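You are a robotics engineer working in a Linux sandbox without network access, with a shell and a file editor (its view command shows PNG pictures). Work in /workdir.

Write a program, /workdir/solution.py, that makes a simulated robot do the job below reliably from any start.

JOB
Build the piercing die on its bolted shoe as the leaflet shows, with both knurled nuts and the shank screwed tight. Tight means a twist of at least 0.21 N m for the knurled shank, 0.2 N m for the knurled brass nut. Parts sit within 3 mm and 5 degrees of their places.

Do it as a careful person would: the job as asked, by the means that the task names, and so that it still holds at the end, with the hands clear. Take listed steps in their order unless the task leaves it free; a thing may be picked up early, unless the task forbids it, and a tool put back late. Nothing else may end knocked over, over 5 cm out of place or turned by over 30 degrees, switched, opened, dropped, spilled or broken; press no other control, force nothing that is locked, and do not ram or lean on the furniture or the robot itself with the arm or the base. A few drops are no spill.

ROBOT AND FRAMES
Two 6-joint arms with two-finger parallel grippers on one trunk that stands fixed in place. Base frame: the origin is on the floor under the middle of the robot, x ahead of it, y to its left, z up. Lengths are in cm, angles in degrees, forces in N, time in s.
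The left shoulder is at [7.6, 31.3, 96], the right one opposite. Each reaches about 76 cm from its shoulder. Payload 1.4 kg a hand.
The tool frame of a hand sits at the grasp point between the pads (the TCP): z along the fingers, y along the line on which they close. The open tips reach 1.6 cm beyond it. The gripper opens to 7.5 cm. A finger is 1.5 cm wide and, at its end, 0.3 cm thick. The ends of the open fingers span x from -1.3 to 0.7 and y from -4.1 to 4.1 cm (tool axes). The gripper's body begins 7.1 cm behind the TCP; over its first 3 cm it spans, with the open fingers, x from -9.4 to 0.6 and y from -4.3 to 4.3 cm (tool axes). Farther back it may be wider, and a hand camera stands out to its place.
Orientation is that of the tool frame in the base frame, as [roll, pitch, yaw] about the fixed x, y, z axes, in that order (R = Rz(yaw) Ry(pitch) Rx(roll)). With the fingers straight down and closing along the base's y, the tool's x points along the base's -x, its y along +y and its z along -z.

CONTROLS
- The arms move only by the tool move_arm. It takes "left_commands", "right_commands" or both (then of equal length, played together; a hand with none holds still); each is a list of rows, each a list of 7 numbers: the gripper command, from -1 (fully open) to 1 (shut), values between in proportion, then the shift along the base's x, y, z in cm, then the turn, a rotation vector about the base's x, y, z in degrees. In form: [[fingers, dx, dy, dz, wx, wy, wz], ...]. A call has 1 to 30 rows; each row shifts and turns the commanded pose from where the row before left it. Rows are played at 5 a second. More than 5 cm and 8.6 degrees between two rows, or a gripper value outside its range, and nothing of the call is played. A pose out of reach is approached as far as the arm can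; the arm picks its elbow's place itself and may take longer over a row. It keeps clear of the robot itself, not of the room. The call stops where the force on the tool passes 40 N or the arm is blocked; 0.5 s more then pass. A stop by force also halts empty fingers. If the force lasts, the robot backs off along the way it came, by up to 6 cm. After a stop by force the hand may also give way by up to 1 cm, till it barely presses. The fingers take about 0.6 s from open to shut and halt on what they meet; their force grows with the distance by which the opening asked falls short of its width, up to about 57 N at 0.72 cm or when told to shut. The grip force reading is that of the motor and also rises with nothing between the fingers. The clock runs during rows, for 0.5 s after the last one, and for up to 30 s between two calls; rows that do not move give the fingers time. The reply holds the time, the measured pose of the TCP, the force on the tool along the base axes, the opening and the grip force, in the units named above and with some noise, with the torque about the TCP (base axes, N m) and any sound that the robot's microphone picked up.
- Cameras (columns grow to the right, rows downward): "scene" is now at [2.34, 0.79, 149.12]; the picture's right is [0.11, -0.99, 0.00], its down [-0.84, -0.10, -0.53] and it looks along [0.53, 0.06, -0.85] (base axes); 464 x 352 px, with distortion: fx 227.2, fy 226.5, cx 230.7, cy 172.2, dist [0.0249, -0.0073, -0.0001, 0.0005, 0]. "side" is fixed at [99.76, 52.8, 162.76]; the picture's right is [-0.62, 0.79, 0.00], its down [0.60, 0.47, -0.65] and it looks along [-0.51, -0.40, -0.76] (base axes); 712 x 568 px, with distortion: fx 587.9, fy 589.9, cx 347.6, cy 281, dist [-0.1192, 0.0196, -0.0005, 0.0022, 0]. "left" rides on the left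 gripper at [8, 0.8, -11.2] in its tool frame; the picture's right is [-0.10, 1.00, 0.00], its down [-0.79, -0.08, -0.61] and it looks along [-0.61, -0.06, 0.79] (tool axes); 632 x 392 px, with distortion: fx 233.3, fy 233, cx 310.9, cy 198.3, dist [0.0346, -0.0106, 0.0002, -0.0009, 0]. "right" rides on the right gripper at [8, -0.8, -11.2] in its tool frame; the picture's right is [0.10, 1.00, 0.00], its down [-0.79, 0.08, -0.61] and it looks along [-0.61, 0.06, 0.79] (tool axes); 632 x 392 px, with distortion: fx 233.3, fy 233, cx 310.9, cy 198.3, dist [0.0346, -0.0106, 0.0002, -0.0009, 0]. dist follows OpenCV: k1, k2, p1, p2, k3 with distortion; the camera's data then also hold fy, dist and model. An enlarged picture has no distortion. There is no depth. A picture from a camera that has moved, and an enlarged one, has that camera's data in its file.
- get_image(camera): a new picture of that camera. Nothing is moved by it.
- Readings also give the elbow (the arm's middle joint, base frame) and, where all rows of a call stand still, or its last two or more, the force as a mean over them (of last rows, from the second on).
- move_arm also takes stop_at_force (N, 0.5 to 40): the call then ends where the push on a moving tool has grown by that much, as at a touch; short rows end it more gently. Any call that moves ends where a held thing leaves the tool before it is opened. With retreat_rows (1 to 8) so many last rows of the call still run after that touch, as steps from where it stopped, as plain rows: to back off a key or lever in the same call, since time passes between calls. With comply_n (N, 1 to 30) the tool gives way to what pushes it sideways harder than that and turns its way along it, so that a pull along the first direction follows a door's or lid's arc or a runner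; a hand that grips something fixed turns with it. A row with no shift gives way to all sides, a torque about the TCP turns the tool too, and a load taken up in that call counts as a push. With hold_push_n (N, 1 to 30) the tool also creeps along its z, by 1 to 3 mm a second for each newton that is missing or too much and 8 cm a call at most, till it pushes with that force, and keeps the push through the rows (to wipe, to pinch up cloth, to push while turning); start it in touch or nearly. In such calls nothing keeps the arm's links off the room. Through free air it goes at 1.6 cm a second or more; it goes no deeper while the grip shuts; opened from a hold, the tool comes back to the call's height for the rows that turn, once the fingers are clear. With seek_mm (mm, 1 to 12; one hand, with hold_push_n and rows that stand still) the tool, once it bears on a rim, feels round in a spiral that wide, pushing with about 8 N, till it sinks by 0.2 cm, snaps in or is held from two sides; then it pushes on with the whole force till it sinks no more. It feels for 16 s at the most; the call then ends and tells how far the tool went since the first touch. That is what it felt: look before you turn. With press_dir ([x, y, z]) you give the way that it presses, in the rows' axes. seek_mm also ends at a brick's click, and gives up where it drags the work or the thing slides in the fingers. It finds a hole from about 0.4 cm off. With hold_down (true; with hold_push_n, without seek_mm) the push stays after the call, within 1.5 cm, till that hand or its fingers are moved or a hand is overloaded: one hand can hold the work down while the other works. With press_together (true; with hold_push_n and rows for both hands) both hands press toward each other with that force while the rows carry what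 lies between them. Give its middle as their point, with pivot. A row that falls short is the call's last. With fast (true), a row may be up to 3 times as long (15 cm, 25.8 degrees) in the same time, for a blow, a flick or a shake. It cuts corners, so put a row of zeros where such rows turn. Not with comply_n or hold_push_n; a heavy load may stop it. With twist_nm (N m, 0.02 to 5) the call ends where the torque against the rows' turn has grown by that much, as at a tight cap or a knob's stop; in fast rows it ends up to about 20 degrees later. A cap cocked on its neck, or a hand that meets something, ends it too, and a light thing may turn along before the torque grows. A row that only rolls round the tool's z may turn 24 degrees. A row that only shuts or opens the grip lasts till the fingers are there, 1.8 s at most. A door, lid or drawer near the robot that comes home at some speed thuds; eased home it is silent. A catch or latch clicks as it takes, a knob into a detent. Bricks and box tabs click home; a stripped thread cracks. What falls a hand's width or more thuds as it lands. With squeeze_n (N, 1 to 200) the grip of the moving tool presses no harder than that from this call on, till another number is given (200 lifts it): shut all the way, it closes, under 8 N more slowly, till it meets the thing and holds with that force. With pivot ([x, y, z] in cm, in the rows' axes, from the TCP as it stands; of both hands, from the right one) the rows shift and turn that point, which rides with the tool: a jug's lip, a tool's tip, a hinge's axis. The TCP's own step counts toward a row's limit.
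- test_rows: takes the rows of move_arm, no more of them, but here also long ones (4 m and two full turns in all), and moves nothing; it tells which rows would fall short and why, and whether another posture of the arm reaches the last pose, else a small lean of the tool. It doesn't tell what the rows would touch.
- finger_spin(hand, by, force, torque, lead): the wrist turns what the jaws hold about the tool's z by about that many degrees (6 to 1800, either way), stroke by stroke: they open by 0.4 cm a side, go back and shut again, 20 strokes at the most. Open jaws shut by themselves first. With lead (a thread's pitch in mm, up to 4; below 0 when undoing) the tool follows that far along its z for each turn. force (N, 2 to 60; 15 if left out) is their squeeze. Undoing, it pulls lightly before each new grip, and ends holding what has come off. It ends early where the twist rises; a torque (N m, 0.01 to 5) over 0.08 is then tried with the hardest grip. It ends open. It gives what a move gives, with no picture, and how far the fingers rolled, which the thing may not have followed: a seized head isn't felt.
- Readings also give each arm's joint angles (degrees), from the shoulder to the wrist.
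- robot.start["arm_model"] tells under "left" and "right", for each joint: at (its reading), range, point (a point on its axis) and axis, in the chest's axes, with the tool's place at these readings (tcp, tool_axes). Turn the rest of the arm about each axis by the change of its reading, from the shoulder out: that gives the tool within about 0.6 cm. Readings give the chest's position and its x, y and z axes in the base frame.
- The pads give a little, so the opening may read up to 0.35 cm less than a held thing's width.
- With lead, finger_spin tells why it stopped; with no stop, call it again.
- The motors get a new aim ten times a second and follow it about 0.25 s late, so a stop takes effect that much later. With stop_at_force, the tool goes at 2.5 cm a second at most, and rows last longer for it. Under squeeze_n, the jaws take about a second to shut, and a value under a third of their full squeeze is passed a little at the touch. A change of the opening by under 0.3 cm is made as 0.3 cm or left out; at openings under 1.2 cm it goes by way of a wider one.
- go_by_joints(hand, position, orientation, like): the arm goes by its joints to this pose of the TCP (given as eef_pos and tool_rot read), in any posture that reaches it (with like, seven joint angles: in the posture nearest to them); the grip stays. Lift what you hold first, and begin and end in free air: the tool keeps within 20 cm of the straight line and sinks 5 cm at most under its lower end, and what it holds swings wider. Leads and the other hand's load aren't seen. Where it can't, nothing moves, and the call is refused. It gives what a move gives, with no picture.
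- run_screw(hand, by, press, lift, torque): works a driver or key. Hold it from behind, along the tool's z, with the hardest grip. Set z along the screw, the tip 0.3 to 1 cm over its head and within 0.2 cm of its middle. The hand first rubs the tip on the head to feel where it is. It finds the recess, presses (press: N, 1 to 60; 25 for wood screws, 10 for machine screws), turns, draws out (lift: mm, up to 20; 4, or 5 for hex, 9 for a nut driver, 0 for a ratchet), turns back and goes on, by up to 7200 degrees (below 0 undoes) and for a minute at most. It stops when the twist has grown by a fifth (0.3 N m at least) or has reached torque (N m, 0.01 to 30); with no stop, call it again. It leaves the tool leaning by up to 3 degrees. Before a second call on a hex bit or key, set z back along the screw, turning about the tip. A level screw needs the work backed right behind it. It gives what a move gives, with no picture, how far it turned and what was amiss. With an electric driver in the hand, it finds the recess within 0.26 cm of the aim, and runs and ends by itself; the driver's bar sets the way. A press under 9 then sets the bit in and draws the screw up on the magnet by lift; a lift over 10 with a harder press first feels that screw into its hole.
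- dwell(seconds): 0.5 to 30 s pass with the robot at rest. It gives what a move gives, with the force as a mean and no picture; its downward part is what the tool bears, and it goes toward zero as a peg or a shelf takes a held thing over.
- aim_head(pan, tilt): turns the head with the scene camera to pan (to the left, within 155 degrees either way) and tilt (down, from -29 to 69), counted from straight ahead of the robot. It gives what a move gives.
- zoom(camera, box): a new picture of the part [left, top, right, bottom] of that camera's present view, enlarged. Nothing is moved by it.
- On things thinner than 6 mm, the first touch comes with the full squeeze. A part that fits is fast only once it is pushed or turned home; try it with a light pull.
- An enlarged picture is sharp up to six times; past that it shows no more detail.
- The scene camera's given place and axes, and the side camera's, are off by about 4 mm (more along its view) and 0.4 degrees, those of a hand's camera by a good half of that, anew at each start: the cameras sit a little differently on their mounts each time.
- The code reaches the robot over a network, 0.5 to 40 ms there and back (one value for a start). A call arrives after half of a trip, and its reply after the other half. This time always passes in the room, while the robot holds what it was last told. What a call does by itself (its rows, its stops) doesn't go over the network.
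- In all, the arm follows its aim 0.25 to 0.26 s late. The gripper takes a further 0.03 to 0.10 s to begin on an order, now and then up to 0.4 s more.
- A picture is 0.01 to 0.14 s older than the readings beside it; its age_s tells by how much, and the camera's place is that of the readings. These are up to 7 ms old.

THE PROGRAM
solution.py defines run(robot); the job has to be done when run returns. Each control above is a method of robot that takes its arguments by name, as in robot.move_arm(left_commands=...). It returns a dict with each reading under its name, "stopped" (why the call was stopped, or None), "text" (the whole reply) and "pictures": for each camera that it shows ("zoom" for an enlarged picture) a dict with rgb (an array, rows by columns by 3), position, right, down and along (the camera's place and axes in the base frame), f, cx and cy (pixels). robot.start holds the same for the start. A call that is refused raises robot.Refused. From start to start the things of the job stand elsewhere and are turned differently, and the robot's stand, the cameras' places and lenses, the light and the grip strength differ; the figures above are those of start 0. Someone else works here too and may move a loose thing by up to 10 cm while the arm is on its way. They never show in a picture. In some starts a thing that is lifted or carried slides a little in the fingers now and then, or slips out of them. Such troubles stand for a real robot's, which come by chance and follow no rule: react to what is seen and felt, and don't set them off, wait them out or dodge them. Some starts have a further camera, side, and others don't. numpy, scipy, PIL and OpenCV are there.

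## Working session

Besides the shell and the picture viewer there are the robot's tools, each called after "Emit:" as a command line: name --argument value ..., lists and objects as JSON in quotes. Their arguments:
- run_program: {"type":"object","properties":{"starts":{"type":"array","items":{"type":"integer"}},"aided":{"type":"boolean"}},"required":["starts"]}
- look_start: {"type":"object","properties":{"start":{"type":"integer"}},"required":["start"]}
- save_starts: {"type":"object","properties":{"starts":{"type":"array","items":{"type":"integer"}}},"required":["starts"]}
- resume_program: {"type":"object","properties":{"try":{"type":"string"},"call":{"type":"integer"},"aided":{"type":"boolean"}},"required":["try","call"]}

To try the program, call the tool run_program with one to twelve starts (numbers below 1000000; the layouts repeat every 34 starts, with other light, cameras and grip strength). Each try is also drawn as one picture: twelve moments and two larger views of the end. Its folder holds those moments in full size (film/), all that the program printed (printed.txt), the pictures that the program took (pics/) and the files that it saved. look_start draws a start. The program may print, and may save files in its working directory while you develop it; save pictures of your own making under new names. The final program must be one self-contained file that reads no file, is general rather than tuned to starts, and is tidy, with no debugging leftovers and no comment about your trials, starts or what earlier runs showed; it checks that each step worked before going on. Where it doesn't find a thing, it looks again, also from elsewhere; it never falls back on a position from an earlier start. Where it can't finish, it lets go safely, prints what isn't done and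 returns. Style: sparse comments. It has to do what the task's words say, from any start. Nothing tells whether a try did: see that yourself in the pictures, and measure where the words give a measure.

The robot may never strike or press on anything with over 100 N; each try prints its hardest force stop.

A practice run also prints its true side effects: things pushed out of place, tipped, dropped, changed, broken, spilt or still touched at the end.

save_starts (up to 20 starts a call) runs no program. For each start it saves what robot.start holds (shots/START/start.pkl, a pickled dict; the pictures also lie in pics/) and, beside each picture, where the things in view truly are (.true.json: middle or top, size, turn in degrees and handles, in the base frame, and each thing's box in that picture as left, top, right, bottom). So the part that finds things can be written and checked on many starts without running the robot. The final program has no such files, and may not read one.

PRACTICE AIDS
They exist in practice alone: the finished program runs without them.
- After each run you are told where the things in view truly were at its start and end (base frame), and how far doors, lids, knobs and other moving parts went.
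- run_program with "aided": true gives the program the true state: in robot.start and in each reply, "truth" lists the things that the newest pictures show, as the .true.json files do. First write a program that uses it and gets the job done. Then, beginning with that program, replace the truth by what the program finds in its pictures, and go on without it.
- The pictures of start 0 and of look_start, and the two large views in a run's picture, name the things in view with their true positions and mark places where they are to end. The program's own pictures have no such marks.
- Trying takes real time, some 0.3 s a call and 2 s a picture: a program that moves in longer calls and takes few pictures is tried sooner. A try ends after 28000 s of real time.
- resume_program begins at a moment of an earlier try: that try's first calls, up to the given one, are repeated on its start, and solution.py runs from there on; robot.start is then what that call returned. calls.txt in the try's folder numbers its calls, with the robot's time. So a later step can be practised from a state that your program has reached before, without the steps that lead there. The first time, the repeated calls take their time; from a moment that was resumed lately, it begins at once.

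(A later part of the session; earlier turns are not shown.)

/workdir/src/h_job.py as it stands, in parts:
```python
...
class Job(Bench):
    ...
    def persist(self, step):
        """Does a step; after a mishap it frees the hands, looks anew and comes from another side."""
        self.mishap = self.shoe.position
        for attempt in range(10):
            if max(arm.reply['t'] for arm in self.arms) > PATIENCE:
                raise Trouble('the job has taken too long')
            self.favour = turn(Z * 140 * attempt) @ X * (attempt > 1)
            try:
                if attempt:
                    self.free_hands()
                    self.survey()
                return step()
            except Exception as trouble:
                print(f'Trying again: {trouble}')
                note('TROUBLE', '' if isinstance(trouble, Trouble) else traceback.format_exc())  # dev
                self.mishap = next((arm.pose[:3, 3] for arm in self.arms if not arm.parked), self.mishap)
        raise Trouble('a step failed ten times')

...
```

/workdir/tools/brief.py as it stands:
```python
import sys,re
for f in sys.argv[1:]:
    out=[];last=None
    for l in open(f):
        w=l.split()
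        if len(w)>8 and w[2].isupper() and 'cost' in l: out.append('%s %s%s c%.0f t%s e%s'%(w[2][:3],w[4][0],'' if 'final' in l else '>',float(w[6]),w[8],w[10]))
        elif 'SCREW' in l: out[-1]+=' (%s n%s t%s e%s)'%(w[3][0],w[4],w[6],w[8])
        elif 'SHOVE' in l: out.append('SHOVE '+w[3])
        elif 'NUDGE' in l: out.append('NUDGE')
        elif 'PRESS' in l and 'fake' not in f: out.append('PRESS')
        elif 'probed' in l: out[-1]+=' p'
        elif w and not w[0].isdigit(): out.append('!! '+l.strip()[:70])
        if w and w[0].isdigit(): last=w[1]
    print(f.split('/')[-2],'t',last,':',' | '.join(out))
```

```bash
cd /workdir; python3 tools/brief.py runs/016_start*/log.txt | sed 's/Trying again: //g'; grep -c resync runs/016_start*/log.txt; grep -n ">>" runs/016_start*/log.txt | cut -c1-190
```

```text
016_start14 t 1096 : BLO l c0 t0 e108/75 | BUT l c0 t0 e51/68 | BUT l c2 t20 e51/69 p | PIN l c1 t20 e54/87 | SPA l c0 t0 e94/66 | !! the spacer is not where it was | SPA l c0 t0 e98/65 | SPA l c1 t5 e119/65 | STR l c0 t0 e79/76 p | NUT l c1 t0 e107/67 (l n57 t15 e56) | NUT r> c4 t0 e65/53 | NUT l c1 t-5 e50/70 (l n57 t15 e70) | PIL l c2 t25 e49/76 | PIL l c2 t25 e49/98 | SPR r c4 t30 e114/58 | SPR l c5 t40 e49/81 | BUS r c5 t35 e54/69 | BUS r> c8 t40 e48/73 | BUS l c1 t0 e102/75 | HOL l c1 t-14 e53/71 | PUN l c8 t35 e74/70 | PUN l c5 t30 e65/79 | DIS l c0 t0 e94/66 | SHA r> c10 t100 e49/108 | SHA l c6 t-45 e90/69 p (l n57 t15 e55) | NUDGE | !! The die is built, with both nuts and the shank tight.
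016_start6 t 1974 : BLO l c1 t15 e105/59 | BUT l c3 t25 e73/64 | BUT l c2 t15 e76/58 | PIN l c1 t-10 e94/60 p | SPA l c2 t25 e152/60 | SPA l c1 t15 e128/66 | STR r c0 t10 e57/69 | !! the fingers did not get around the stripper | STR r c0 t10 e56/69 | !! the fingers did not get around the stripper | STR r c1 t10 e56/69 | !! the fingers did not get around the stripper | STR l c2 t20 e111/58 | NUT r c0 t0 e106/65 p p p p p p p p | !! the nut did not go in | NUT r c0 t0 e88/65 p p p p p p p p | !! the nut did not go in | NUT r c0 t0 e91/69 p p p p p p p p | !! the nut did not go in | NUT r c1 t0 e107/83 (r n57 t15 e73) | NUT r c1 t15 e59/64 (r n57 t15 e49) | PIL l c4 t35 e99/65 p | PIL l c0 t0 e65/67 | SPR r c0 t0 e105/83 | SPR r c2 t20 e83/64 p p p p p p p p | !! the spring did not go in | SPR r c2 t20 e99/62 p | BUS r c1 t0 e97/73 | BUS r c2 t-15 e61/58 | !! the bush is not where it was | BUS r c2 t-15 e79/57 | HOL r c0 t0 e128/67 p | PUN l c8 t35 e71/74 p p p | PRESS | NUDGE | NUDGE | NUDGE | PRESS | PUN l c6 t40 e122/87 | DIS r c0 t0 e74/67 | !! the fingers did not get around the disc | DIS r c0 t0 e74/67 | SHA r> c11 t115 e48/131 | SHA l c6 t-45 e107/68 p (r n56 t15 e55) | !! Stopped: the job has taken too long | !! Not done: centring of the holder
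016_start8 t 1936 : BLO l c0 t0 e121/69 p p p p p p p p | !! the block did not go in | BLO l c0 t0 e124/70 p p p p p p p p | !! the block did not go in | BLO l c2 t0 e117/70 p p p p p p p p | !! the block did not go in | BLO l c0 t0 e129/70 p p p p p p p p | !! the block did not go in | BLO l c1 t0 e125/70 p p p p p p p p | !! the block did not go in | BLO l c1 t0 e120/70 p p p p p p p p | !! the block did not go in | BLO l c0 t0 e125/71 p p p p p p | BUT l c1 t0 e98/73 p p | BUT l c1 t0 e102/73 p p p p p p p p | !! the button did not go in | BUT l c0 t0 e119/74 p p p p p p p p | !! the button did not go in | BUT l c2 t0 e139/74 p p p p p p p p | !! the button did not go in | BUT l c0 t0 e129/74 p p p p | PIN l c2 t-10 e44/85 | !! out of reach | PIN l c2 t25 e55/95 | !! the pin is not where it was | SHOVE pin | PIN l> c58 t-70 e51/138 | PIN l c3 t25 e53/71 | !! the fingers did not get around the pin | PIN l c2 t-10 e42/85 | SPA l c1 t15 e114/72 | SPA l c0 t0 e91/80 p | !! Stopped: the job has taken too long | !! Not done: stripper, nut, nut, pillar, pillar, spring, spring, bush, bu
016_start9 t 1805 : BLO l> c7 t0 e94/91 | BLO r c3 t-25 e56/57 p p p p | BUT r c5 t25 e96/56 | !! the button is not where it was | BUT r c5 t25 e53/56 | BUT l> c8 t0 e65/86 | BUT r c5 t35 e69/56 | PIN l c4 t35 e111/60 p | SPA r c5 t40 e52/80 | !! the fingers did not get around the spacer | SPA r c5 t40 e53/80 | !! the fingers did not get around the spacer | SPA r c6 t40 e51/80 | SPA l c4 t35 e50/60 | STR l> c7 t15 e105/51 | STR r c2 t-25 e92/58 | NUT r c2 t-15 e55/61 p (r n33 t35 e56) | NUT r c3 t30 e62/61 (r n29 t45 e59) | !! the nut does not run down its thread (r n29 t45 e59) | PIL l c7 t50 e63/63 | PIL l c3 t30 e51/67 | SPR r c2 t-10 e62/63 | !! the fingers did not get around the spring |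 SPR r c2 t-10 e62/63 | !! the fingers did not get around the spring | SPR r c2 t20 e90/59 | SPR r c5 t35 e77/63 | BUS r c2 t20 e84/61 | BUS r c6 t40 e103/70 | HOL r c2 t-13 e122/57 p p p p | PUN l c18 t45 e86/45 p p p | PUN l c10 t50 e90/61 | DIS r c3 t30 e142/66 | !! the fingers did not get around the disc | DIS r c3 t30 e142/67 | !! the fingers did not get around the disc | DIS r c3 t30 e118/61 | SHA r c6 t-45 e57/62 p (r n31 t45 e58) | NUDGE | NUDGE | !! The die is built, with both nuts and the shank tight.
runs/016_start14/log.txt:12
runs/016_start6/log.txt:46
runs/016_start8/log.txt:30
runs/016_start9/log.txt:87
runs/016_start14/log.txt:843:656 871    >> move_arm stopped in row 3 (left hand): the force on the tool passed its limit at 40 N (the readings are from after the stop); the commanded pose is
runs/016_start6/log.txt:1665:1495 1333    >> move_arm None | right hand out of reach, approached as far as the arm can: row 1 (row 1: the arm can't take that pose from this posture; short by
runs/016_start6/log.txt:2200:1923 1850    >> move_arm None | right hand out of reach, approached as far as the arm can: row 1 (row 1: joint 4 at its end (1 is at the shoulder); short by 0.8 
runs/016_start6/log.txt:2203:1925 1853    >> move_arm None | right hand out of reach, approached as far as the arm can: row 4 (row 4: joint 6 at its end (1 is at the shoulder); short by 0.5 
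runs/016_start6/log.txt:2206:1926 1854    >> move_arm stopped in row 3 (right hand): the held thing left the tool; the commanded pose is now the measured one | right joints allow a turn abou
runs/016_start6/log.txt:2209:1928 1859    >> move_arm None | right hand out of reach, approached as far as the arm can: row 3 (row 3: joint 4, 6 at its end (1 is at the shoulder); short by 0
runs/016_start6/log.txt:2219:1935 1873    >> move_arm None | right hand out of reach, approached as far as the arm can: row 1 (row 1: joint 4 at its end (1 is at the shoulder); short by 0.7 
runs/016_start6/log.txt:2223:1937 1875    >> move_arm None | right hand out of reach, approached as far as the arm can: row 1 (row 1: joint 4, 6 at its end (1 is at the shoulder); short by 1
runs/016_start6/log.txt:2227:1939 1876    >> move_arm None | right hand out of reach, approached as far as the arm can: row 1 (row 1: joint 4, 6 at its end (1 is at the shoulder); short by 0
runs/016_start6/log.txt:2237:1946 1891    >> move_arm None | right hand out of reach, approached as far as the arm can: row 1 (row 1: joint 4 at its end (1 is at the shoulder); short by 0.5 
runs/016_start6/log.txt:2241:1948 1894    >> move_arm None | right hand out of reach, approached as far as the arm can: row 1 (row 1: joint 4, 6 at its end (1 is at the shoulder); short by 0
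runs/016_start6/log.txt:2245:1950 1896    >> move_arm None | right hand out of reach, approached as far as the arm can: row 3 (row 3: joint 6 at its end (1 is at the shoulder); short by 0.3 
runs/016_start8/log.txt:2760:2261 1757    >> move_arm None | left hand out of reach, approached as far as the arm can: row 10 (row 10: joint 4 at its end (1 is at the shoulder); short by 1.1
runs/016_start8/log.txt:2766:2263 1759    >> move_arm None | left hand out of reach, approached as far as the arm can: row 3 (row 3: joint 4 at its end (1 is at the shoulder); short by 1.0 c
runs/016_start8/log.txt:2769:2264 1760    >> move_arm None | left hand out of reach, approached as far as the arm can: row 1 (row 1: joint 4, 6 at its end (1 is at the shoulder); short by 1.
runs/016_start8/log.txt:2774:2285 1770    >> move_arm None | left hand out of reach, approached as far as the arm can: row 10 (row 10: joint 6 at its end (1 is at the shoulder); short by 1.8
runs/016_start8/log.txt:2786:2287 1772    >> move_arm None | left hand out of reach, approached as far as the arm can: row 7 (row 7: joint 4 at its end (1 is at the shoulder); short by 1.9 c
runs/016_start8/log.txt:2787:2288 1773    >> move_arm None | left hand out of reach, approached as far as the arm can: row 1 (row 1: joint 4 at its end (1 is at the shoulder); short by 0.3 c
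runs/016_start8/log.txt:2790:2289 1774    >> move_arm None | left hand out of reach, approached as far as the arm can: row 1 (row 1: joint 4 at its end (1 is at the shoulder); short by 2.5 c
runs/016_start8/log.txt:2796:2309 1780    >> move_arm None | left hand out of reach, approached as far as the arm can: row 1 (row 1: joint 4 at its end (1 is at the shoulder); short by 2.6 c
runs/016_start9/log.txt:572:491 530    >> move_arm None | right hand out of reach, approached as far as the arm can: row 1 (row 1: the arm can't take that pose from this posture; short by 1.
runs/016_start9/log.txt:857:696 839    >> move_arm stopped in row 4 (right hand): the held thing left the tool; the commanded pose is now the measured one | right joints allow a turn about t
runs/016_start9/log.txt:866:701 847    >> move_arm stopped in row 8 (right hand): the force on the tool passed its limit at 48 N (the readings are from after the stop); the commanded pose is
runs/016_start9/log.txt:874:706 856    >> move_arm stopped in row 5 (right hand): the held thing left the tool; the commanded pose is now the measured one | right joints allow a turn about t
runs/016_start9/log.txt:884:712 866    >> move_arm stopped in row 2 (right hand): the held thing left the tool; the commanded pose is now the measured one | right joints allow a turn about t
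runs/016_start9/log.txt:895:719 877    >> move_arm stopped in row 1 (right hand): the held thing left the tool; the commanded pose is now the measured one | right joints allow a turn about t
runs/016_start9/log.txt:911:730 894    >> move_arm stopped in row 7 (right hand): the held thing left the tool; the commanded pose is now the measured one | right joints allow a turn about t
runs/016_start9/log.txt:943:769 932    >> move_arm stopped in row 5 (right hand): the force on the tool passed its limit at 40 N (the readings are from after the stop); the commanded pose is
runs/016_start9/log.txt:950:774 940    >> move_arm stopped in row 7 (right hand): the held thing left the tool; the commanded pose is now the measured one | right joints allow a turn about t
runs/016_start9/log.txt:957:779 948    >> move_arm stopped in row 7 (right hand): the held thing left the tool; the commanded pose is now the measured one | right joints allow a turn about t
runs/016_start9/log.txt:968:786 958    >> move_arm stopped in row 3 (right hand): the held thing left the tool; the commanded pose is now the measured one | right joints allow a turn about t
runs/016_start9/log.txt:975:791 966    >> move_arm stopped in row 7 (right hand): the held thing left the tool; the commanded pose is now the measured one | right joints allow a turn about t
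runs/016_start9/log.txt:1755:1453 1740    >> move_arm None | right hand out of reach, approached as far as the arm can: row 10 (row 10: joint 4 at its end (1 is at the shoulder); short by 0.
runs/016_start9/log.txt:1760:1455 1742    >> move_arm None | right hand out of reach, approached as far as the arm can: row 1 (row 1: joint 4 at its end (1 is at the shoulder); short by 0.6 
runs/016_start9/log.txt:1763:1457 1749    >> move_arm None | left hand out of reach, approached as far as the arm can: row 27 (row 27: the arm would meet the other arm; short by 1.4 cm and 2
runs/016_start9/log.txt:1766:1459 1751    >> move_arm None | left hand out of reach, approached as far as the arm can: row 1 (row 1: the arm would meet the other arm; short by 2.2 cm and 1.0
runs/016_start9/log.txt:1769:1460 1752    >> move_arm None | left hand out of reach, approached as far as the arm can: row 1 (row 1: the arm would meet the other arm; short by 3.4 cm and 2.0
runs/016_start9/log.txt:1772:1462 1753    >> move_arm None | left hand out of reach, approached as far as the arm can: row 1 (row 1: the arm would meet the other arm; short by 0.9 cm and 1.0
runs/016_start9/log.txt:1775:1464 1754    >> move_arm None | left hand out of reach, approached as far as the arm can: row 1 (row 1: the arm would meet the other arm; short by 1.0 cm and 1.0
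runs/016_start9/log.txt:1778:1466 1755    >> move_arm None | left hand out of reach, approached as far as the arm can: row 1 (row 1: the arm would meet the other arm; short by 1.0 cm and 1.0
runs/016_start9/log.txt:1781:1468 1757    >> move_arm None | left hand out of reach, approached as far as the arm can: row 1 (row 1: the arm would meet the other arm; short by 1.0 cm and 1.0
runs/016_start9/log.txt:1784:1470 1758    >> move_arm None | left hand out of reach, approached as far as the arm can: row 1 (row 1: the arm would meet the other arm; short by 1.0 cm and 1.0
runs/016_start9/log.txt:1787:1472 1759    >> move_arm None | left hand out of reach, approached as far as the arm can: row 1 (row 1: the arm would meet the other arm; short by 1.0 cm and 1.0
runs/016_start9/log.txt:1790:1474 1760    >> move_arm None | left hand out of reach, approached as far as the arm can: row 1 (row 1: the arm would meet the other arm; short by 1.0 cm and 1.0
runs/016_start9/log.txt:1793:1476 1762    >> move_arm None | left hand out of reach, approached as far as the arm can: row 2 (row 2: the arm would meet the other arm; short by 0.7 cm and 0.0
runs/016_start9/log.txt:1796:1477 1763    >> move_arm None | left hand out of reach, approached as far as the arm can: row 1 (row 1: the arm would meet the other arm; short by 4.1 cm and 1.0
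runs/016_start9/log.txt:1801:1479 1764    >> move_arm None | right hand out of reach, approached as far as the arm can: row 1 (row 1: the arm would meet the other arm; short by 4.9 cm and 6.
runs/016_start9/log.txt:1831:1508 1802    >> move_arm None | right hand out of reach, approached as far as the arm can: row 3 (row 3: joint 4 at its end (1 is at the shoulder); short by 5.0 
runs/016_start9/log.txt:1834:1510 1803    >> move_arm None | right hand out of reach, approached as far as the arm can: row 1 (row 1: joint 4 at its end (1 is at the shoulder); short by 3.6 
runs/016_start9/log.txt:1837:1512 1805    >> move_arm None | right hand out of reach, approached as far as the arm can: row 1 (row 1: joint 4 at its end (1 is at the shoulder); short by 1.2 
```

```bash
cd /workdir; head -75 runs/016_start8/log.txt | grep -v "found\|checkpoint" | cut -c1-185
```

```text
1 3       resync [ 0.23  0.   -0.22 -0.84 -0.71  0.32]
1 3       move [ 1 -1  1  1  1 -1] lag [ 0.07  0.7  -0.08  0.11 -0.82  0.26] bias [0. 0. 0. 0. 0. 0.] play [0.28 1.15 0.42 0.45 0.5  0.42] e 100 
2 3 mount [  8.22   0.69 -11.27]
3 7       resync [ 0.11  0.02 -0.07  0.44 -0.03 -0.02]
3 7       move [-1 -1  1  1  1  1] lag [ 0.18  0.35 -0.12  0.2   0.09 -0.21] bias [0. 0. 0. 0. 0. 0.] play [0.28 1.15 0.42 0.45 0.5  0.42] e 100 
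4 7 mount [  8.17  -0.72 -11.72]
24 23       move [-1  1 -1 -1  1 -1] lag [ 0.18 -1.97  2.09 -1.22  0.09 -0.32] bias [-0.17  1.55 -1.44  1.03 -0.09  0.31] play [0.28 1.03 0.41 0.46 0.5  0.42] e 53 
25 23 bearings left 0.83 [-0.31 -0.29 -0.15  0.35  2.04  1.09] [1.44 1.59 1.3  2.   2.34 2.16]
26 25       move [ 1 -1  1 -1 -1  1] lag [-0.75  0.33  0.32 -0.2   0.62  0.63] bias [ 0.51  1.34 -1.64  1.18 -0.59 -0.22] play [0.26 0.97 0.41 0.46 0.45 0.46] e 76 
27 25 bearings left 0.87 [-0.04  0.05  0.02 -0.05  0.27 -0.32] [0.32 0.32 0.31 0.54 0.59 0.44]
28 28       move [ 1  1 -1  1 -1  1] lag [-0.05  1.06 -1.97  1.8   0.2   0.07] bias [ 0.56  0.7  -0.63 -0.01 -0.77 -0.28] play [0.26 1.1  0.45 0.54 0.45 0.46] e 58 
29 28 bearings left 0.82 [ 0.21 -0.06 -0.02 -0.16 -0.32  0.12] [0.31 0.31 0.32 0.47 0.5  0.42]
30 34       move [ 1 -1  1  1  1 -1] lag [ 0.69  0.61 -0.64  0.02  0.19 -0.49] bias [-0.08  0.28 -0.22 -0.02 -0.93  0.14] play [0.26 1.03 0.43 0.54 0.46 0.49] e 101 
31 39       move [ 1  1 -1 -1  0  1] lag [ 0.02 -1.69  2.25 -1.41 -0.73 -0.28] bias [-0.02  1.24 -1.26  1.06  0.69  0.27] play [0.28 1.05 0.41 0.46 0.49 0.42] e 40 [0 0 0 0 1 0]
32 39 bearings right 0.75 [-0.8  -0.43 -0.04  0.61 -0.85 -1.11] [1.5  1.63 1.42 2.07 2.27 2.17]
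33 42       move [ 1 -1  1 -1 -1 -1] lag [ 0.16 -0.3   1.28 -0.71  0.81  0.08] bias [-0.18  1.43 -1.98  1.56  0.03  0.2 ] play [0.28 1.1  0.42 0.47 0.43 0.41] e 49 
34 42 bearings right 0.81 [ 0.1  -0.18 -0.03  0.06 -0.61 -0.31] [0.32 0.32 0.31 0.55 0.63 0.44]
35 45       move [ 1  1 -1  1  1 -1] lag [-0.01  0.4  -0.9   0.87 -0.63 -0.23] bias [-0.16  1.2  -1.58  1.05  0.55  0.4 ] play [0.28 1.14 0.43 0.5  0.39 0.41] e 43 
36 45 bearings right 0.80 [-0.01 -0.06 -0.19 -0.08 -0.35 -0.01] [0.32 0.31 0.31 0.45 0.53 0.42]
36 45 BLOCK 0 left cost 0.0 tilt 0 elbow 121/69 [36.06 25.48 74.  ] [0. 0. 1.] final
37 51       move [-1 -1  1  1 -1  1] lag [-0.42  1.06 -1.25  1.05  1.02  0.6 ] bias [ 0.22  0.48 -0.72  0.2  -0.3  -0.1 ] play [0.29 1.02 0.41 0.51 0.33 0.45] e 101 
38 55       move [-1  1  1 -1  1 -1] lag [-0.67 -1.8   1.64 -1.32 -0.32  0.33] bias [ 0.53  1.5  -1.27  0.99 -0.65 -0.15] play [0.28 0.84 0.45 0.61 0.46 0.48] e 118 
39 55   look block 1.09 body [-0.11  0.05 -0.    0.01 -0.01 -0.04] hand [ 0.11 -0.03  0.19 -0.14  0.08 -0.01]
40 56       move [-1  1  1 -1 -1  1] lag [ 0.11 -0.53  0.67 -0.41 -0.19 -0.31] bias [ 0.46  1.72 -1.54  1.18 -0.55  0.02] play [0.27 0.81 0.45 0.62 0.49 0.44] e 120 
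41 56   look block 1.10 body [-0.    0.   -0.    0.01 -0.02  0.25] hand [ 0.04 -0.06  0.   -0.08  0.09 -0.03]
42 57       move [ 1  1  1 -1  1 -1] lag [ 0.12  0.28  0.12 -0.45 -0.07  0.01] bias [ 0.46  1.72 -1.54  1.18 -0.55  0.02] play [0.27 0.81 0.45 0.62 0.49 0.44] e 122 
43 58       move [ 0  1  0 -1  0  1] lag [ 0.46  0.38 -0.07 -0.17  0.03 -0.19] bias [ 0.19  1.59 -1.54  1.25 -0.55  0.1 ] play [0.27 0.83 0.45 0.62 0.49 0.43] e 122 [-1  0  0  0  0  0]
44 59       move [ 0  1  0 -1  0 -1] lag [-0.38  0.28  0.06 -0.26  0.01  0.14] bias [ 0.36  1.53 -1.54  1.32 -0.55  0.05] play [0.2  0.84 0.45 0.62 0.49 0.41] e 122 [1 0 0 0 0 0]
45 60       move [ 0  1  0 -1  0  1] lag [ 0.35  0.26 -0.03 -0.11 -0.01 -0.12] bias [ 0.26  1.47 -1.54  1.35 -0.55  0.08] play [0.17 0.84 0.45 0.62 0.49 0.4 ] e 122 [-1  0  0  0  0  0]
45 60   before grip [ 0.02 -0.01  0.13  0.07 -0.07  0.2 ]
46 61   gripped 4.6 59.4 [ 0.01 -0.02  0.14  0.12 -0.06  0.12]
47 63       move [ 0 -1 -1  1  0  0] lag [-0.3  -0.19 -0.27  0.79 -0.07  0.62] bias [ 0.42  1.6  -1.41  0.97 -0.55 -0.17] play [0.15 0.86 0.46 0.71 0.49 0.35] e 121 [ 1  0  0  0  0 -1]
48 66       move [-1  1  1 -1 -1 -1] lag [ 0.22  0.06  1.25 -0.57 -0.11 -0.3 ] bias [ 0.22  1.56 -2.    1.34 -0.45  0.09] play [0.15 0.87 0.48 0.72 0.49 0.35] e 62 
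49 66   seat look 1.04 1.05 0.75 held [ 0.01  0.08  0.04 -0.09 -0.09  0.04] hand [-0.26  0.13 -0.11  0.12  0.41 -0.04]
50 67       move [ 1  1  1 -1  1 -1] lag [ 0.06 -0.53  1.79 -0.97 -0.56 -0.04] bias [ 0.19  1.76 -2.    1.74 -0.17  0.11] play [0.15 0.84 0.49 0.73 0.42 0.35] e 62 
51 67   seat look 1.03 1.04 0.80 held [ 0.    0.01  0.01  0.03 -0.09  0.02] hand [ 0.06 -0.07  0.05  0.02  0.13 -0.04]
51 67   hover [ 0.52 -0.19  0.57  0.2  -0.67  0.02] 6.4
52 68       move [ 0  1  0  1 -1  0] lag [ 0.08  0.01  0.07 -0.33 -0.39 -0.09] bias [ 0.19  1.76 -2.    1.84 -0.04  0.11] play [0.15 0.84 0.49 0.71 0.45 0.35] e 62 
53 69       move [ 0  0  0 -1 -1  0] lag [ 0.06 -0.19  1.78 -0.17 -0.2  -0.08] bias [ 0.19  1.76 -2.    1.88  0.02  0.11] play [0.15 0.84 0.44 0.71 0.47 0.35] e 61 [ 0  0 -1  0  0  0]
54 70       move [0 0 1 0 0 0] lag [ 0.06 -0.04  1.22 -0.96 -0.1   0.5 ] bias [ 0.19  1.76 -2.    2.    0.02 -0.09] play [0.15 0.84 0.46 0.66 0.47 0.35] e 61 [ 0  0  0  1  0 -1]
55 71       move [ 0  0  1  0 -1  0] lag [-0.03 -0.    1.    0.06 -0.14 -0.08] bias [ 0.19  1.76 -2.    2.    0.05 -0.09] play [0.15 0.84 0.47 0.66 0.47 0.35] e 61 
56 72       move [0 0 1 0 0 0] lag [-0.06  0.07  0.94  0.15 -0.05  0.07] bias [ 0.19  1.76 -2.    2.    0.05 -0.09] play [0.15 0.84 0.48 0.66 0.47 0.35] e 61 
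56 72   steered [ 0.47 -0.33  0.42  0.13  0.05  0.09] 7.4
57 73       move [0 1 0 0 0 0] lag [ 0.04  0.43  1.44 -0.07 -0.05 -0.03] bias [ 0.19  1.76 -2.    2.    0.05 -0.09] play [0.15 0.84 0.48 0.66 0.47 0.35] e 60 [ 0  0 -1  0  0  0]
57 73   dipped [ 0.67 -0.46  0.06  0.22  0.08  0.09]
58 74       move [0 1 0 0 0 0] lag [ 0.03  0.89  1.91 -1.48  0.03 -0.03] bias [ 0.19  1.76 -2.    2.    0.05 -0.09] play [0.15 0.84 0.48 0.66 0.47 0.35] e 58 [ 0  0 -1  1  0  0]
58 74   dipped [ 0.82 -0.57  0.04  0.32  0.23  0.09]
59 74   seat look 1.04 1.05 0.83 held [ 0.    0.    0.01 -0.23 -0.05  0.02] hand [ 0.04 -0.02 -0.    0.08  0.01 -0.06]
59 74   probed [ 0.86 -0.59  0.05  0.17  0.19  0.04]
60 76       move [ 0 -1  0  0  0  0] lag [-0.02 -0.26  1.39  0.08 -0.06  0.01] bias [ 0.19  1.76 -2.    2.    0.05 -0.09] play [0.15 0.84 0.48 0.66 0.47 0.35] e 57 [ 0  0 -1  0  0  0]
61 76   seat look 1.03 1.04 0.76 held [ 0.    0.   -0.    0.02 -0.06  0.  ] hand [-0.04  0.03 -0.02  0.05  0.16  0.01]
61 76   hover [ 1.16 -0.78  0.13 -0.1  -0.23  0.06] 22.5
62 77       move [ 0 -1  1  0 -1  0] lag [-0.25  0.03  0.09  0.08 -0.04 -0.1 ] bias [ 0.35  1.75 -2.    2.    0.07 -0.09] play [0.14 0.84 0.48 0.66 0.47 0.35] e 61 [1 0 0 0 0 0]
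```

```bash
cd /workdir; ls; wc -l src/*.py
```

```text
pics
runs
shots
solution.py
src
start0
tools
   306 src/a_geom.py
    80 src/b_parts.py
   248 src/c_fit.py
   271 src/d_find.py
    75 src/dev_main.py
   306 src/e_arm.py
    19 src/exp1.py
    52 src/exp2.py
    54 src/exp3.py
    33 src/exp4.py
   340 src/f_plan.py
   297 src/g_job.py
   386 src/h_job.py
    68 src/kin0.py
    41 src/x_exp.py
    41 src/x_ik.py
    16 src/x_try.py
  2633 total
```

```bash
cd /workdir; cat src/e_arm.py
```

```text
# ---------------------------------------------------------------- the arms

# Joints: azimuth, shoulder, elbow, wrist pitch, wrist yaw, roll.
LIMITS = np.array([[-140, -84, 22, -86, -86, -116], [140, 114, 171, 86, 86, 116]], float)
OVERRUN = np.array([4, 2, 6, 1.5, 1.5, 1.5])
PLAY = np.array([.28, 1.15, .42, .45, .5, .42])
LASH = np.array([.16, 0, 0, 0, .09, .05])
FLEX = np.array([.05, .07, .02, 0, 0, 0])
SCATTER = np.array([.08, .2, .25, .15, .12, .12])
# The robot's own solution for a pose is vague along this way of the joints, the more the straighter the elbow.
VAGUE = np.array([0, .06, .11, .07, 0, 0])
STIFFNESS = np.array([80, 80, 80, 10, 10, 10])
DOWN = frame(R=np.diag([-1., 1, -1]))
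TOOL = frame((-4.4, 0, -16.63)) @ DOWN
UPPER, FORE = 26.4, np.array([24.5, 0, 6])
WIDEST, TIP = 7.5, 1.6
FINGER_RIMS = Shape('fingers', [Lines([[(x, side * (WIDEST / 2 + y), z) for x, y, z in line] for side in (1, -1) for line in (
    ((.65, .353, 1.1), (.65, .719, -1)), ((.65, .973, -1.7), (.65, 2.014, -4.2)), ((-1.6, .031, .5), (-4.35, .221, -2.5)))])])


class Trouble(Exception):
    """A step did not work out."""


def base_of(side):
    return np.array([6., 30 * side, 96])


def forward(side, q):
    a, s, e, w, v, r = np.moveaxis(q, -1, 0)
    return (frame(base_of(side)) @ hinge(2, a) @ frame(2 * X) @ hinge(1, s) @ frame(UPPER * Z) @ hinge(1, e - 90)
            @ frame(FORE) @ hinge(1, w - 90) @ frame(-7.4 * Z) @ hinge(0, v) @ hinge(2, r) @ TOOL)


def inverse(side, T):
    """Joint angles for tool poses; the elbow is straight for those out of reach."""
    W = T @ inv(TOOL)
    x, y, z = np.moveaxis(W[..., :3, 3] - base_of(side), -1, 0)
    a = np.arctan2(y, x)
    M = hinge(2, -np.degrees(a)) @ W
    pitch = np.arctan2(M[..., 0, 2], M[..., 2, 2])
    x, z, fore = np.hypot(x, y) - 2 + 7.4 * np.sin(pitch), z + 7.4 * np.cos(pitch), norm(FORE)
    bend = np.arccos(np.clip((x * x + z * z - UPPER ** 2 - fore ** 2) / (2 * UPPER * fore), -1, 1))
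    s = np.arctan2(x, z) - np.arctan2(fore * np.sin(bend), UPPER + fore * np.cos(bend))
    e = bend + np.arctan2(FORE[2], FORE[0])
    return np.degrees(np.stack([a, s, e, pitch - s - e + np.pi, -np.arcsin(np.clip(M[..., 1, 2], -1, 1)),
                                np.arctan2(M[..., 1, 0], M[..., 1, 1])], -1))


def slack(q):
    return np.minimum(q - LIMITS[0], LIMITS[1] - q).min(-1)


def jacobian(side, q, point=np.zeros(3)):
    T = forward(side, q + .01 * np.eye(7, 6))
    return np.array([difference(T[6], moved, point) for moved in T[:6]]).T / .01


def eased(rows):
    """Shares of a way after each of about so many rows, starting and ending gently."""
    steps = np.ones(int(np.ceil(rows)) + (rows > 1))
    steps[[0, -1]] = .5
    return np.cumsum(steps) / steps.sum()


def hand_shape(opening):
    return Shape('hand', [Finger(1, opening), Finger(-1, opening), Slab(10.4, max(8.8, opening + 6), -8.8, -6.1, x=-4.4)])


class Arm:
    """One arm, with estimates of its joints' play, of how its readings err, and of the pose of what it holds."""

    def __init__(self, robot, name):
        self.robot, self.name, self.side = robot, name, 1 if name == 'left' else -1
        self.home = np.array([82. * self.side, 0, 100, 80, 0, 0])
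        # The error: offsets of the six joints, a shift of the base, and a shift and turn that hold only nearby.
        self.error = np.zeros(15)
        self.nearby = leeway(.35, .45)
        self.doubt = block_diag(np.eye(6) * 1.5 ** 2, np.diag([1, 1, .1]), self.nearby)
        self.held = self.in_hand = self.q = self.command = self.lag = None
        self.fingers, self.load, self.gears, self.adrift = -1.0, 0.0, np.zeros(6), True
        # A joint comes to rest at its command plus its bias and sag, short by its play.
        self.bias, self.play = np.zeros(6), PLAY.copy()
        self.joint_doubt = np.array([np.diag([0, (.15 * play) ** 2]) for play in PLAY])
        self.read(robot.start)
        self.lens = View(robot.start['pictures'][name])
        self.lens.pose = self.mount = inv(forward(self.side, self.motors)) @ self.lens.pose

    def read(self, reply):
        R = Rotation.from_euler('xyz', reply[self.name + '_tool_rot'], degrees=True).as_matrix()
        self.motors = inverse(self.side, frame(reply[self.name + '_eef_pos'], R))
        if self.command is None or reply.get('stopped') or 'out of reach' in reply.get('text', ''):
            self.command, self.adrift = self.motors, True
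            self.joint_doubt[:, 0, 0] += .2
        self.gears = np.clip(self.gears, self.motors - LASH, self.motors + LASH)
        q = self.gears - FLEX * np.clip(self.command - self.motors, -5, 5)
        if self.q is not None:
            moved = difference(forward(self.side, self.q), forward(self.side, q))
            keep = np.r_[np.ones(9), np.full(6, np.exp(-norm(moved[:3]) / 60 - norm(moved[3:]) / 150))]
            self.error *= keep
            self.doubt *= np.outer(keep, keep)
            self.doubt[9:, 9:] += self.nearby * (1 - keep[-1] ** 2)
        self.q, self.opening, self.reply = q, reply[self.name + '_gripper_width'], reply
        self.bring_along()

    def bring_along(self):
        if self.held:
            self.held.pose = self.pose @ self.in_hand

    def pose_at(self, q):
        T = forward(self.side, q + self.error[:6])
        T[..., :3, 3] += self.error[6:9] + self.error[9:12]
        T[..., :3, :3] = turn(self.error[12:]) @ T[..., :3, :3]
        return T

    def joints_for(self, T):
        T = shifted(T, -self.error[6:9] - self.error[9:12])
        T[..., :3, :3] = turn(-self.error[12:]) @ T[..., :3, :3]
        return inverse(self.side, T) - self.error[:6]

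    @property
    def pose(self):
        return self.pose_at(self.q)

    @property
    def parked(self):
        return abs(self.q - self.home).max() < 8

    # ------------------------------------------------------------ seeing

    def error_map(self):
        return np.c_[jacobian(self.side, self.q + self.error[:6]), np.eye(6, 3), np.eye(6)]

    def hand(self, *views):
        """The hand as a body that a fit may move, and with it its views and what it holds."""
        H = self.error_map()
        hand = Body(hand_shape(self.opening), self.pose, [*views, *filter(None, [self.held])])
        return hand.loosen(H @ self.doubt @ H.T + leeway(.05, .1), np.zeros(3))

    def learn(self, hand):
        gain = self.doubt @ self.error_map().T @ np.linalg.inv(hand.give)
        self.error += gain @ offset(hand)
        self.doubt -= gain @ (hand.give - hand.spread) @ gain.T
        self.error[9:] += difference(self.pose, hand.pose)
        self.bring_along()

    def picture(self, points, margin):
        """An enlarged view that takes in some points and a margin (cm) around them."""
        points = apply(inv(self.pose), points)
        uv, pad = self.lens.project(points), margin * self.lens.f / norm(points - self.lens.eye)[:, None]
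        low, high = (np.clip(v, 0, self.lens.size) for v in ((uv - pad).min(0), (uv + pad).max(0)))
        size = self.lens.size * np.clip(((high - low) / self.lens.size).max(), 1 / 6, .9)
        corner = np.clip((low + high - size) / 2, 0, self.lens.size - size)
        view = View(self.robot.zoom(camera=self.name, box=np.r_[corner, corner + size].round(1).tolist())['pictures']['zoom'])
        view.pose = self.pose @ self.mount
        return view

    def find_fingers(self):
        """Measures where the camera sits, from the outline of the open fingers."""
        view = self.picture(apply(self.pose, FINGER_RIMS.solids[0].lines.reshape(-1, 3)), .6)
        fingers = Body(FINGER_RIMS, self.pose).loosen(leeway(.25, 0))
        if lock_on(view, [fingers]) < .55:
            return False
        refine([view], [fingers], (), (2, 1.5))
        self.lens.pose = self.mount = shifted(self.mount, -apply(inv(self.pose), fingers.position))
        return True

    # ------------------------------------------------------------ moving

    def rows_to(self, command, fast=False):
        command = np.clip(command, LIMITS[0] - OVERRUN, LIMITS[1] + OVERRUN)
        d, self.command = difference(forward(self.side, self.command), forward(self.side, command)), command
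        parts = int(max(norm(d[:3]) / 4.9, norm(d[3:]) / 8.5) / (3 if fast else 1)) + 1
        return [[self.fingers, *(d / parts).tolist()]] * parts

    def send(self, rows, fast=False):
        for k in range(0, len(rows), 30):
            self.read(self.robot.move_arm(**{self.name + '_commands': rows[k:k + 30]}, fast=fast))
            if self.held and self.opening < .25:
                name, self.held, self.load = self.held.name, None, 0.0
                raise Trouble(f'the {name} slipped out of the fingers')
            if self.reply['stopped']:
                return False
        return True

    def sag(self, q):
        if not self.load:
            return np.zeros(6)
        rise = jacobian(self.side, q, apply(self.in_hand, self.held.shape.centre))[2] / 100
        return -np.degrees(np.degrees(rise) * self.load / STIFFNESS)

    def follow(self, path, touching=False, opening=None, fast=False):
        """Leads the joints along a path, each aimed ahead by its play, after the fingers if an opening is given."""
        rows, start, last, way = [], self.q, self.q, np.zeros(6)
        rest = before = self.motors
        if opening is not None:
            rows = self.finger_rows(opening)
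        for q in path:
            going = abs(q - last) > .3 * SCATTER
            way, last = np.where(going, np.sign(q - last), way), np.where(going, q, last)
            lead = self.play * way - self.bias - self.sag(q)
            self.gears = np.where(going, q + FLEX * lead, self.gears)
            rest = np.where(going, self.gears + LASH * way, rest)
            rows += self.rows_to(rest + lead, fast)
        self.gears = self.gears - 2 * LASH * way * (abs(last - start) > 1)
        expected = self.command - lead
        if not self.send(rows, fast):
            return False
        crept = np.sign(self.motors - before) * (way == 0) * (abs(self.motors - before) > 1.2 * SCATTER)
        self.lag = expected - self.play * crept - self.motors
        self.joint_doubt[:, 0, 0] += np.minimum(.02 + .01 * abs(self.q - start).max(), .3) ** 2
        if not touching and not fast:
            # After a stop, or where the joints are far off, it is the commanded pose that was reckoned wrong.
            astray = difference(forward(self.side, self.motors), forward(self.side, self.motors + self.lag))
            if self.adrift or norm(astray[:3]) > 1.8 or norm(astray[3:]) > 3:
                self.command, self.adrift = self.command - self.lag, np.count_nonzero(way) < 5
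                note('      resync', astray)  # dev
            else:
                self.learn_play(way + crept)
        note('      move', way.astype(int), 'lag', self.lag, 'bias', self.bias, 'play', self.play, 'e %.0f' % self.q[2], crept.astype(int) if crept.any() else '')  # dev
        return True

    def learn_play(self, way):
        scatter = np.hypot(SCATTER, VAGUE / np.sin(np.radians(max(self.q[2], 20) - 14) / 2))
        for j in np.flatnonzero(way):
            h, P = np.array([1, -way[j]]), self.joint_doubt[j]
            gain = P @ h / (h @ P @ h + scatter[j] ** 2)
            self.bias[j] = np.clip(self.bias[j] - gain[0] * self.lag[j], -2, 2)
            self.play[j] = np.clip(self.play[j] - gain[1] * self.lag[j], .4 * PLAY[j], 2 * PLAY[j])
            self.joint_doubt[j] = P - np.outer(gain, h @ P) + np.diag([0, .01 * PLAY[j]]) ** 2

    def bear(self, load):
        self.joint_doubt[:, 0, 0] += (.3 * self.sag(self.q)) ** 2
        self.load = load
        self.joint_doubt[:, 0, 0] += (.3 * self.sag(self.q)) ** 2

    def sweep(self, corners):
        """The path along straight lines in joint space."""
        path = []
        for a, b in zip(corners, corners[1:]):
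            T = forward(self.side, np.linspace(a, b, 5))
            steps = np.array([difference(A, B) for A, B in zip(T, T[1:])])
            rows = 4 * max(norm(steps[:, :3]).max() / 4.3, norm(steps[:, 3:]).max() / 7.6)
            path += list(a + np.outer(eased(rows), b - a)) if rows > .01 else []
        return path or [corners[-1]]

    def line(self, goal, pace, point=np.zeros(3)):
        """The path that takes a point of the tool straight to where it is in the goal pose."""
        d, pivot = difference(self.pose, goal, point), apply(self.pose, point)
        shares = eased(max(norm(d[:3]) / pace, norm(d[3:]) / 7, .5))
        path = self.joints_for(np.array([nudged(self.pose, d * share, pivot) for share in shares]))
        if slack(path[-1]) < -3.5:
            raise Trouble('out of reach')
        return path

    def glide(self, goal, pace=1.5, touching=False):
        return self.follow(self.line(goal, pace), touching)

    def trim(self, goal, weights, point=np.zeros(3), tries=3):
        """Corrects the pose with those joints that promise the least weighted miss, till that miss is below one."""
        for _ in range(tries):
            miss = weights @ difference(self.pose, goal, point)
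            if norm(miss) < 1:
                break
            J = weights @ jacobian(self.side, self.q + self.error[:6], point)
            plans = []
            for code in range(64):
                used = J * (code >> np.arange(6) & 1)
                step = np.linalg.solve(used.T @ used + .05 * np.eye(6), used.T @ miss)
                plans.append((norm(miss - used @ step) ** 2 + .6 * np.sum((used * SCATTER) ** 2), code, step))
            _, code, step = min(plans)
            if not code:
                break
            if not self.follow(self.sweep([self.q, self.q + step])):
                return False
        return True

    def shoulder_way(self, q, point):
        """How the shoulder turns, and how the pose changes at a point of the tool, for each cm that this point rises by it."""
        way = jacobian(self.side, q + self.error[:6], point)[:, 1]
        return np.eye(6)[1] / way[2], way / way[2]

    def dip(self, depth, point, touching=True):
        """Lowers a point of the tool by the shoulder alone, whose arc does not stray as a straight way does."""
        step = -depth * self.shoulder_way(self.q, point)[0]
        return self.follow(self.q + np.outer(eased(abs(depth) / .5), step), touching)

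    def set_opening(self, opening):
        """The opening that the next move brings about."""
        self.fingers = float(np.clip(1 - 2 * opening / WIDEST, -1, 1))

    def finger_rows(self, opening):
        """Rows that take any strain off the joints, so that they do not creep, and then set the fingers."""
        rows = self.rows_to(self.motors - self.bias - self.sag(self.q))
        self.set_opening(opening)
        return rows + [[self.fingers] + [0.] * 6]

    def work_fingers(self, opening):
        self.send(self.finger_rows(opening))

    def twist(self, path, opening, fast):
        """Follows a clockwise path. Tells the torque (N m) that the roll joint's lag shows at its end, or None if it was stopped."""
        if self.follow([*path[2:-2:5 if fast else 2], path[-1]], True, opening, fast):
            return -np.radians(self.lag[5]) * STIFFNESS[5]
```

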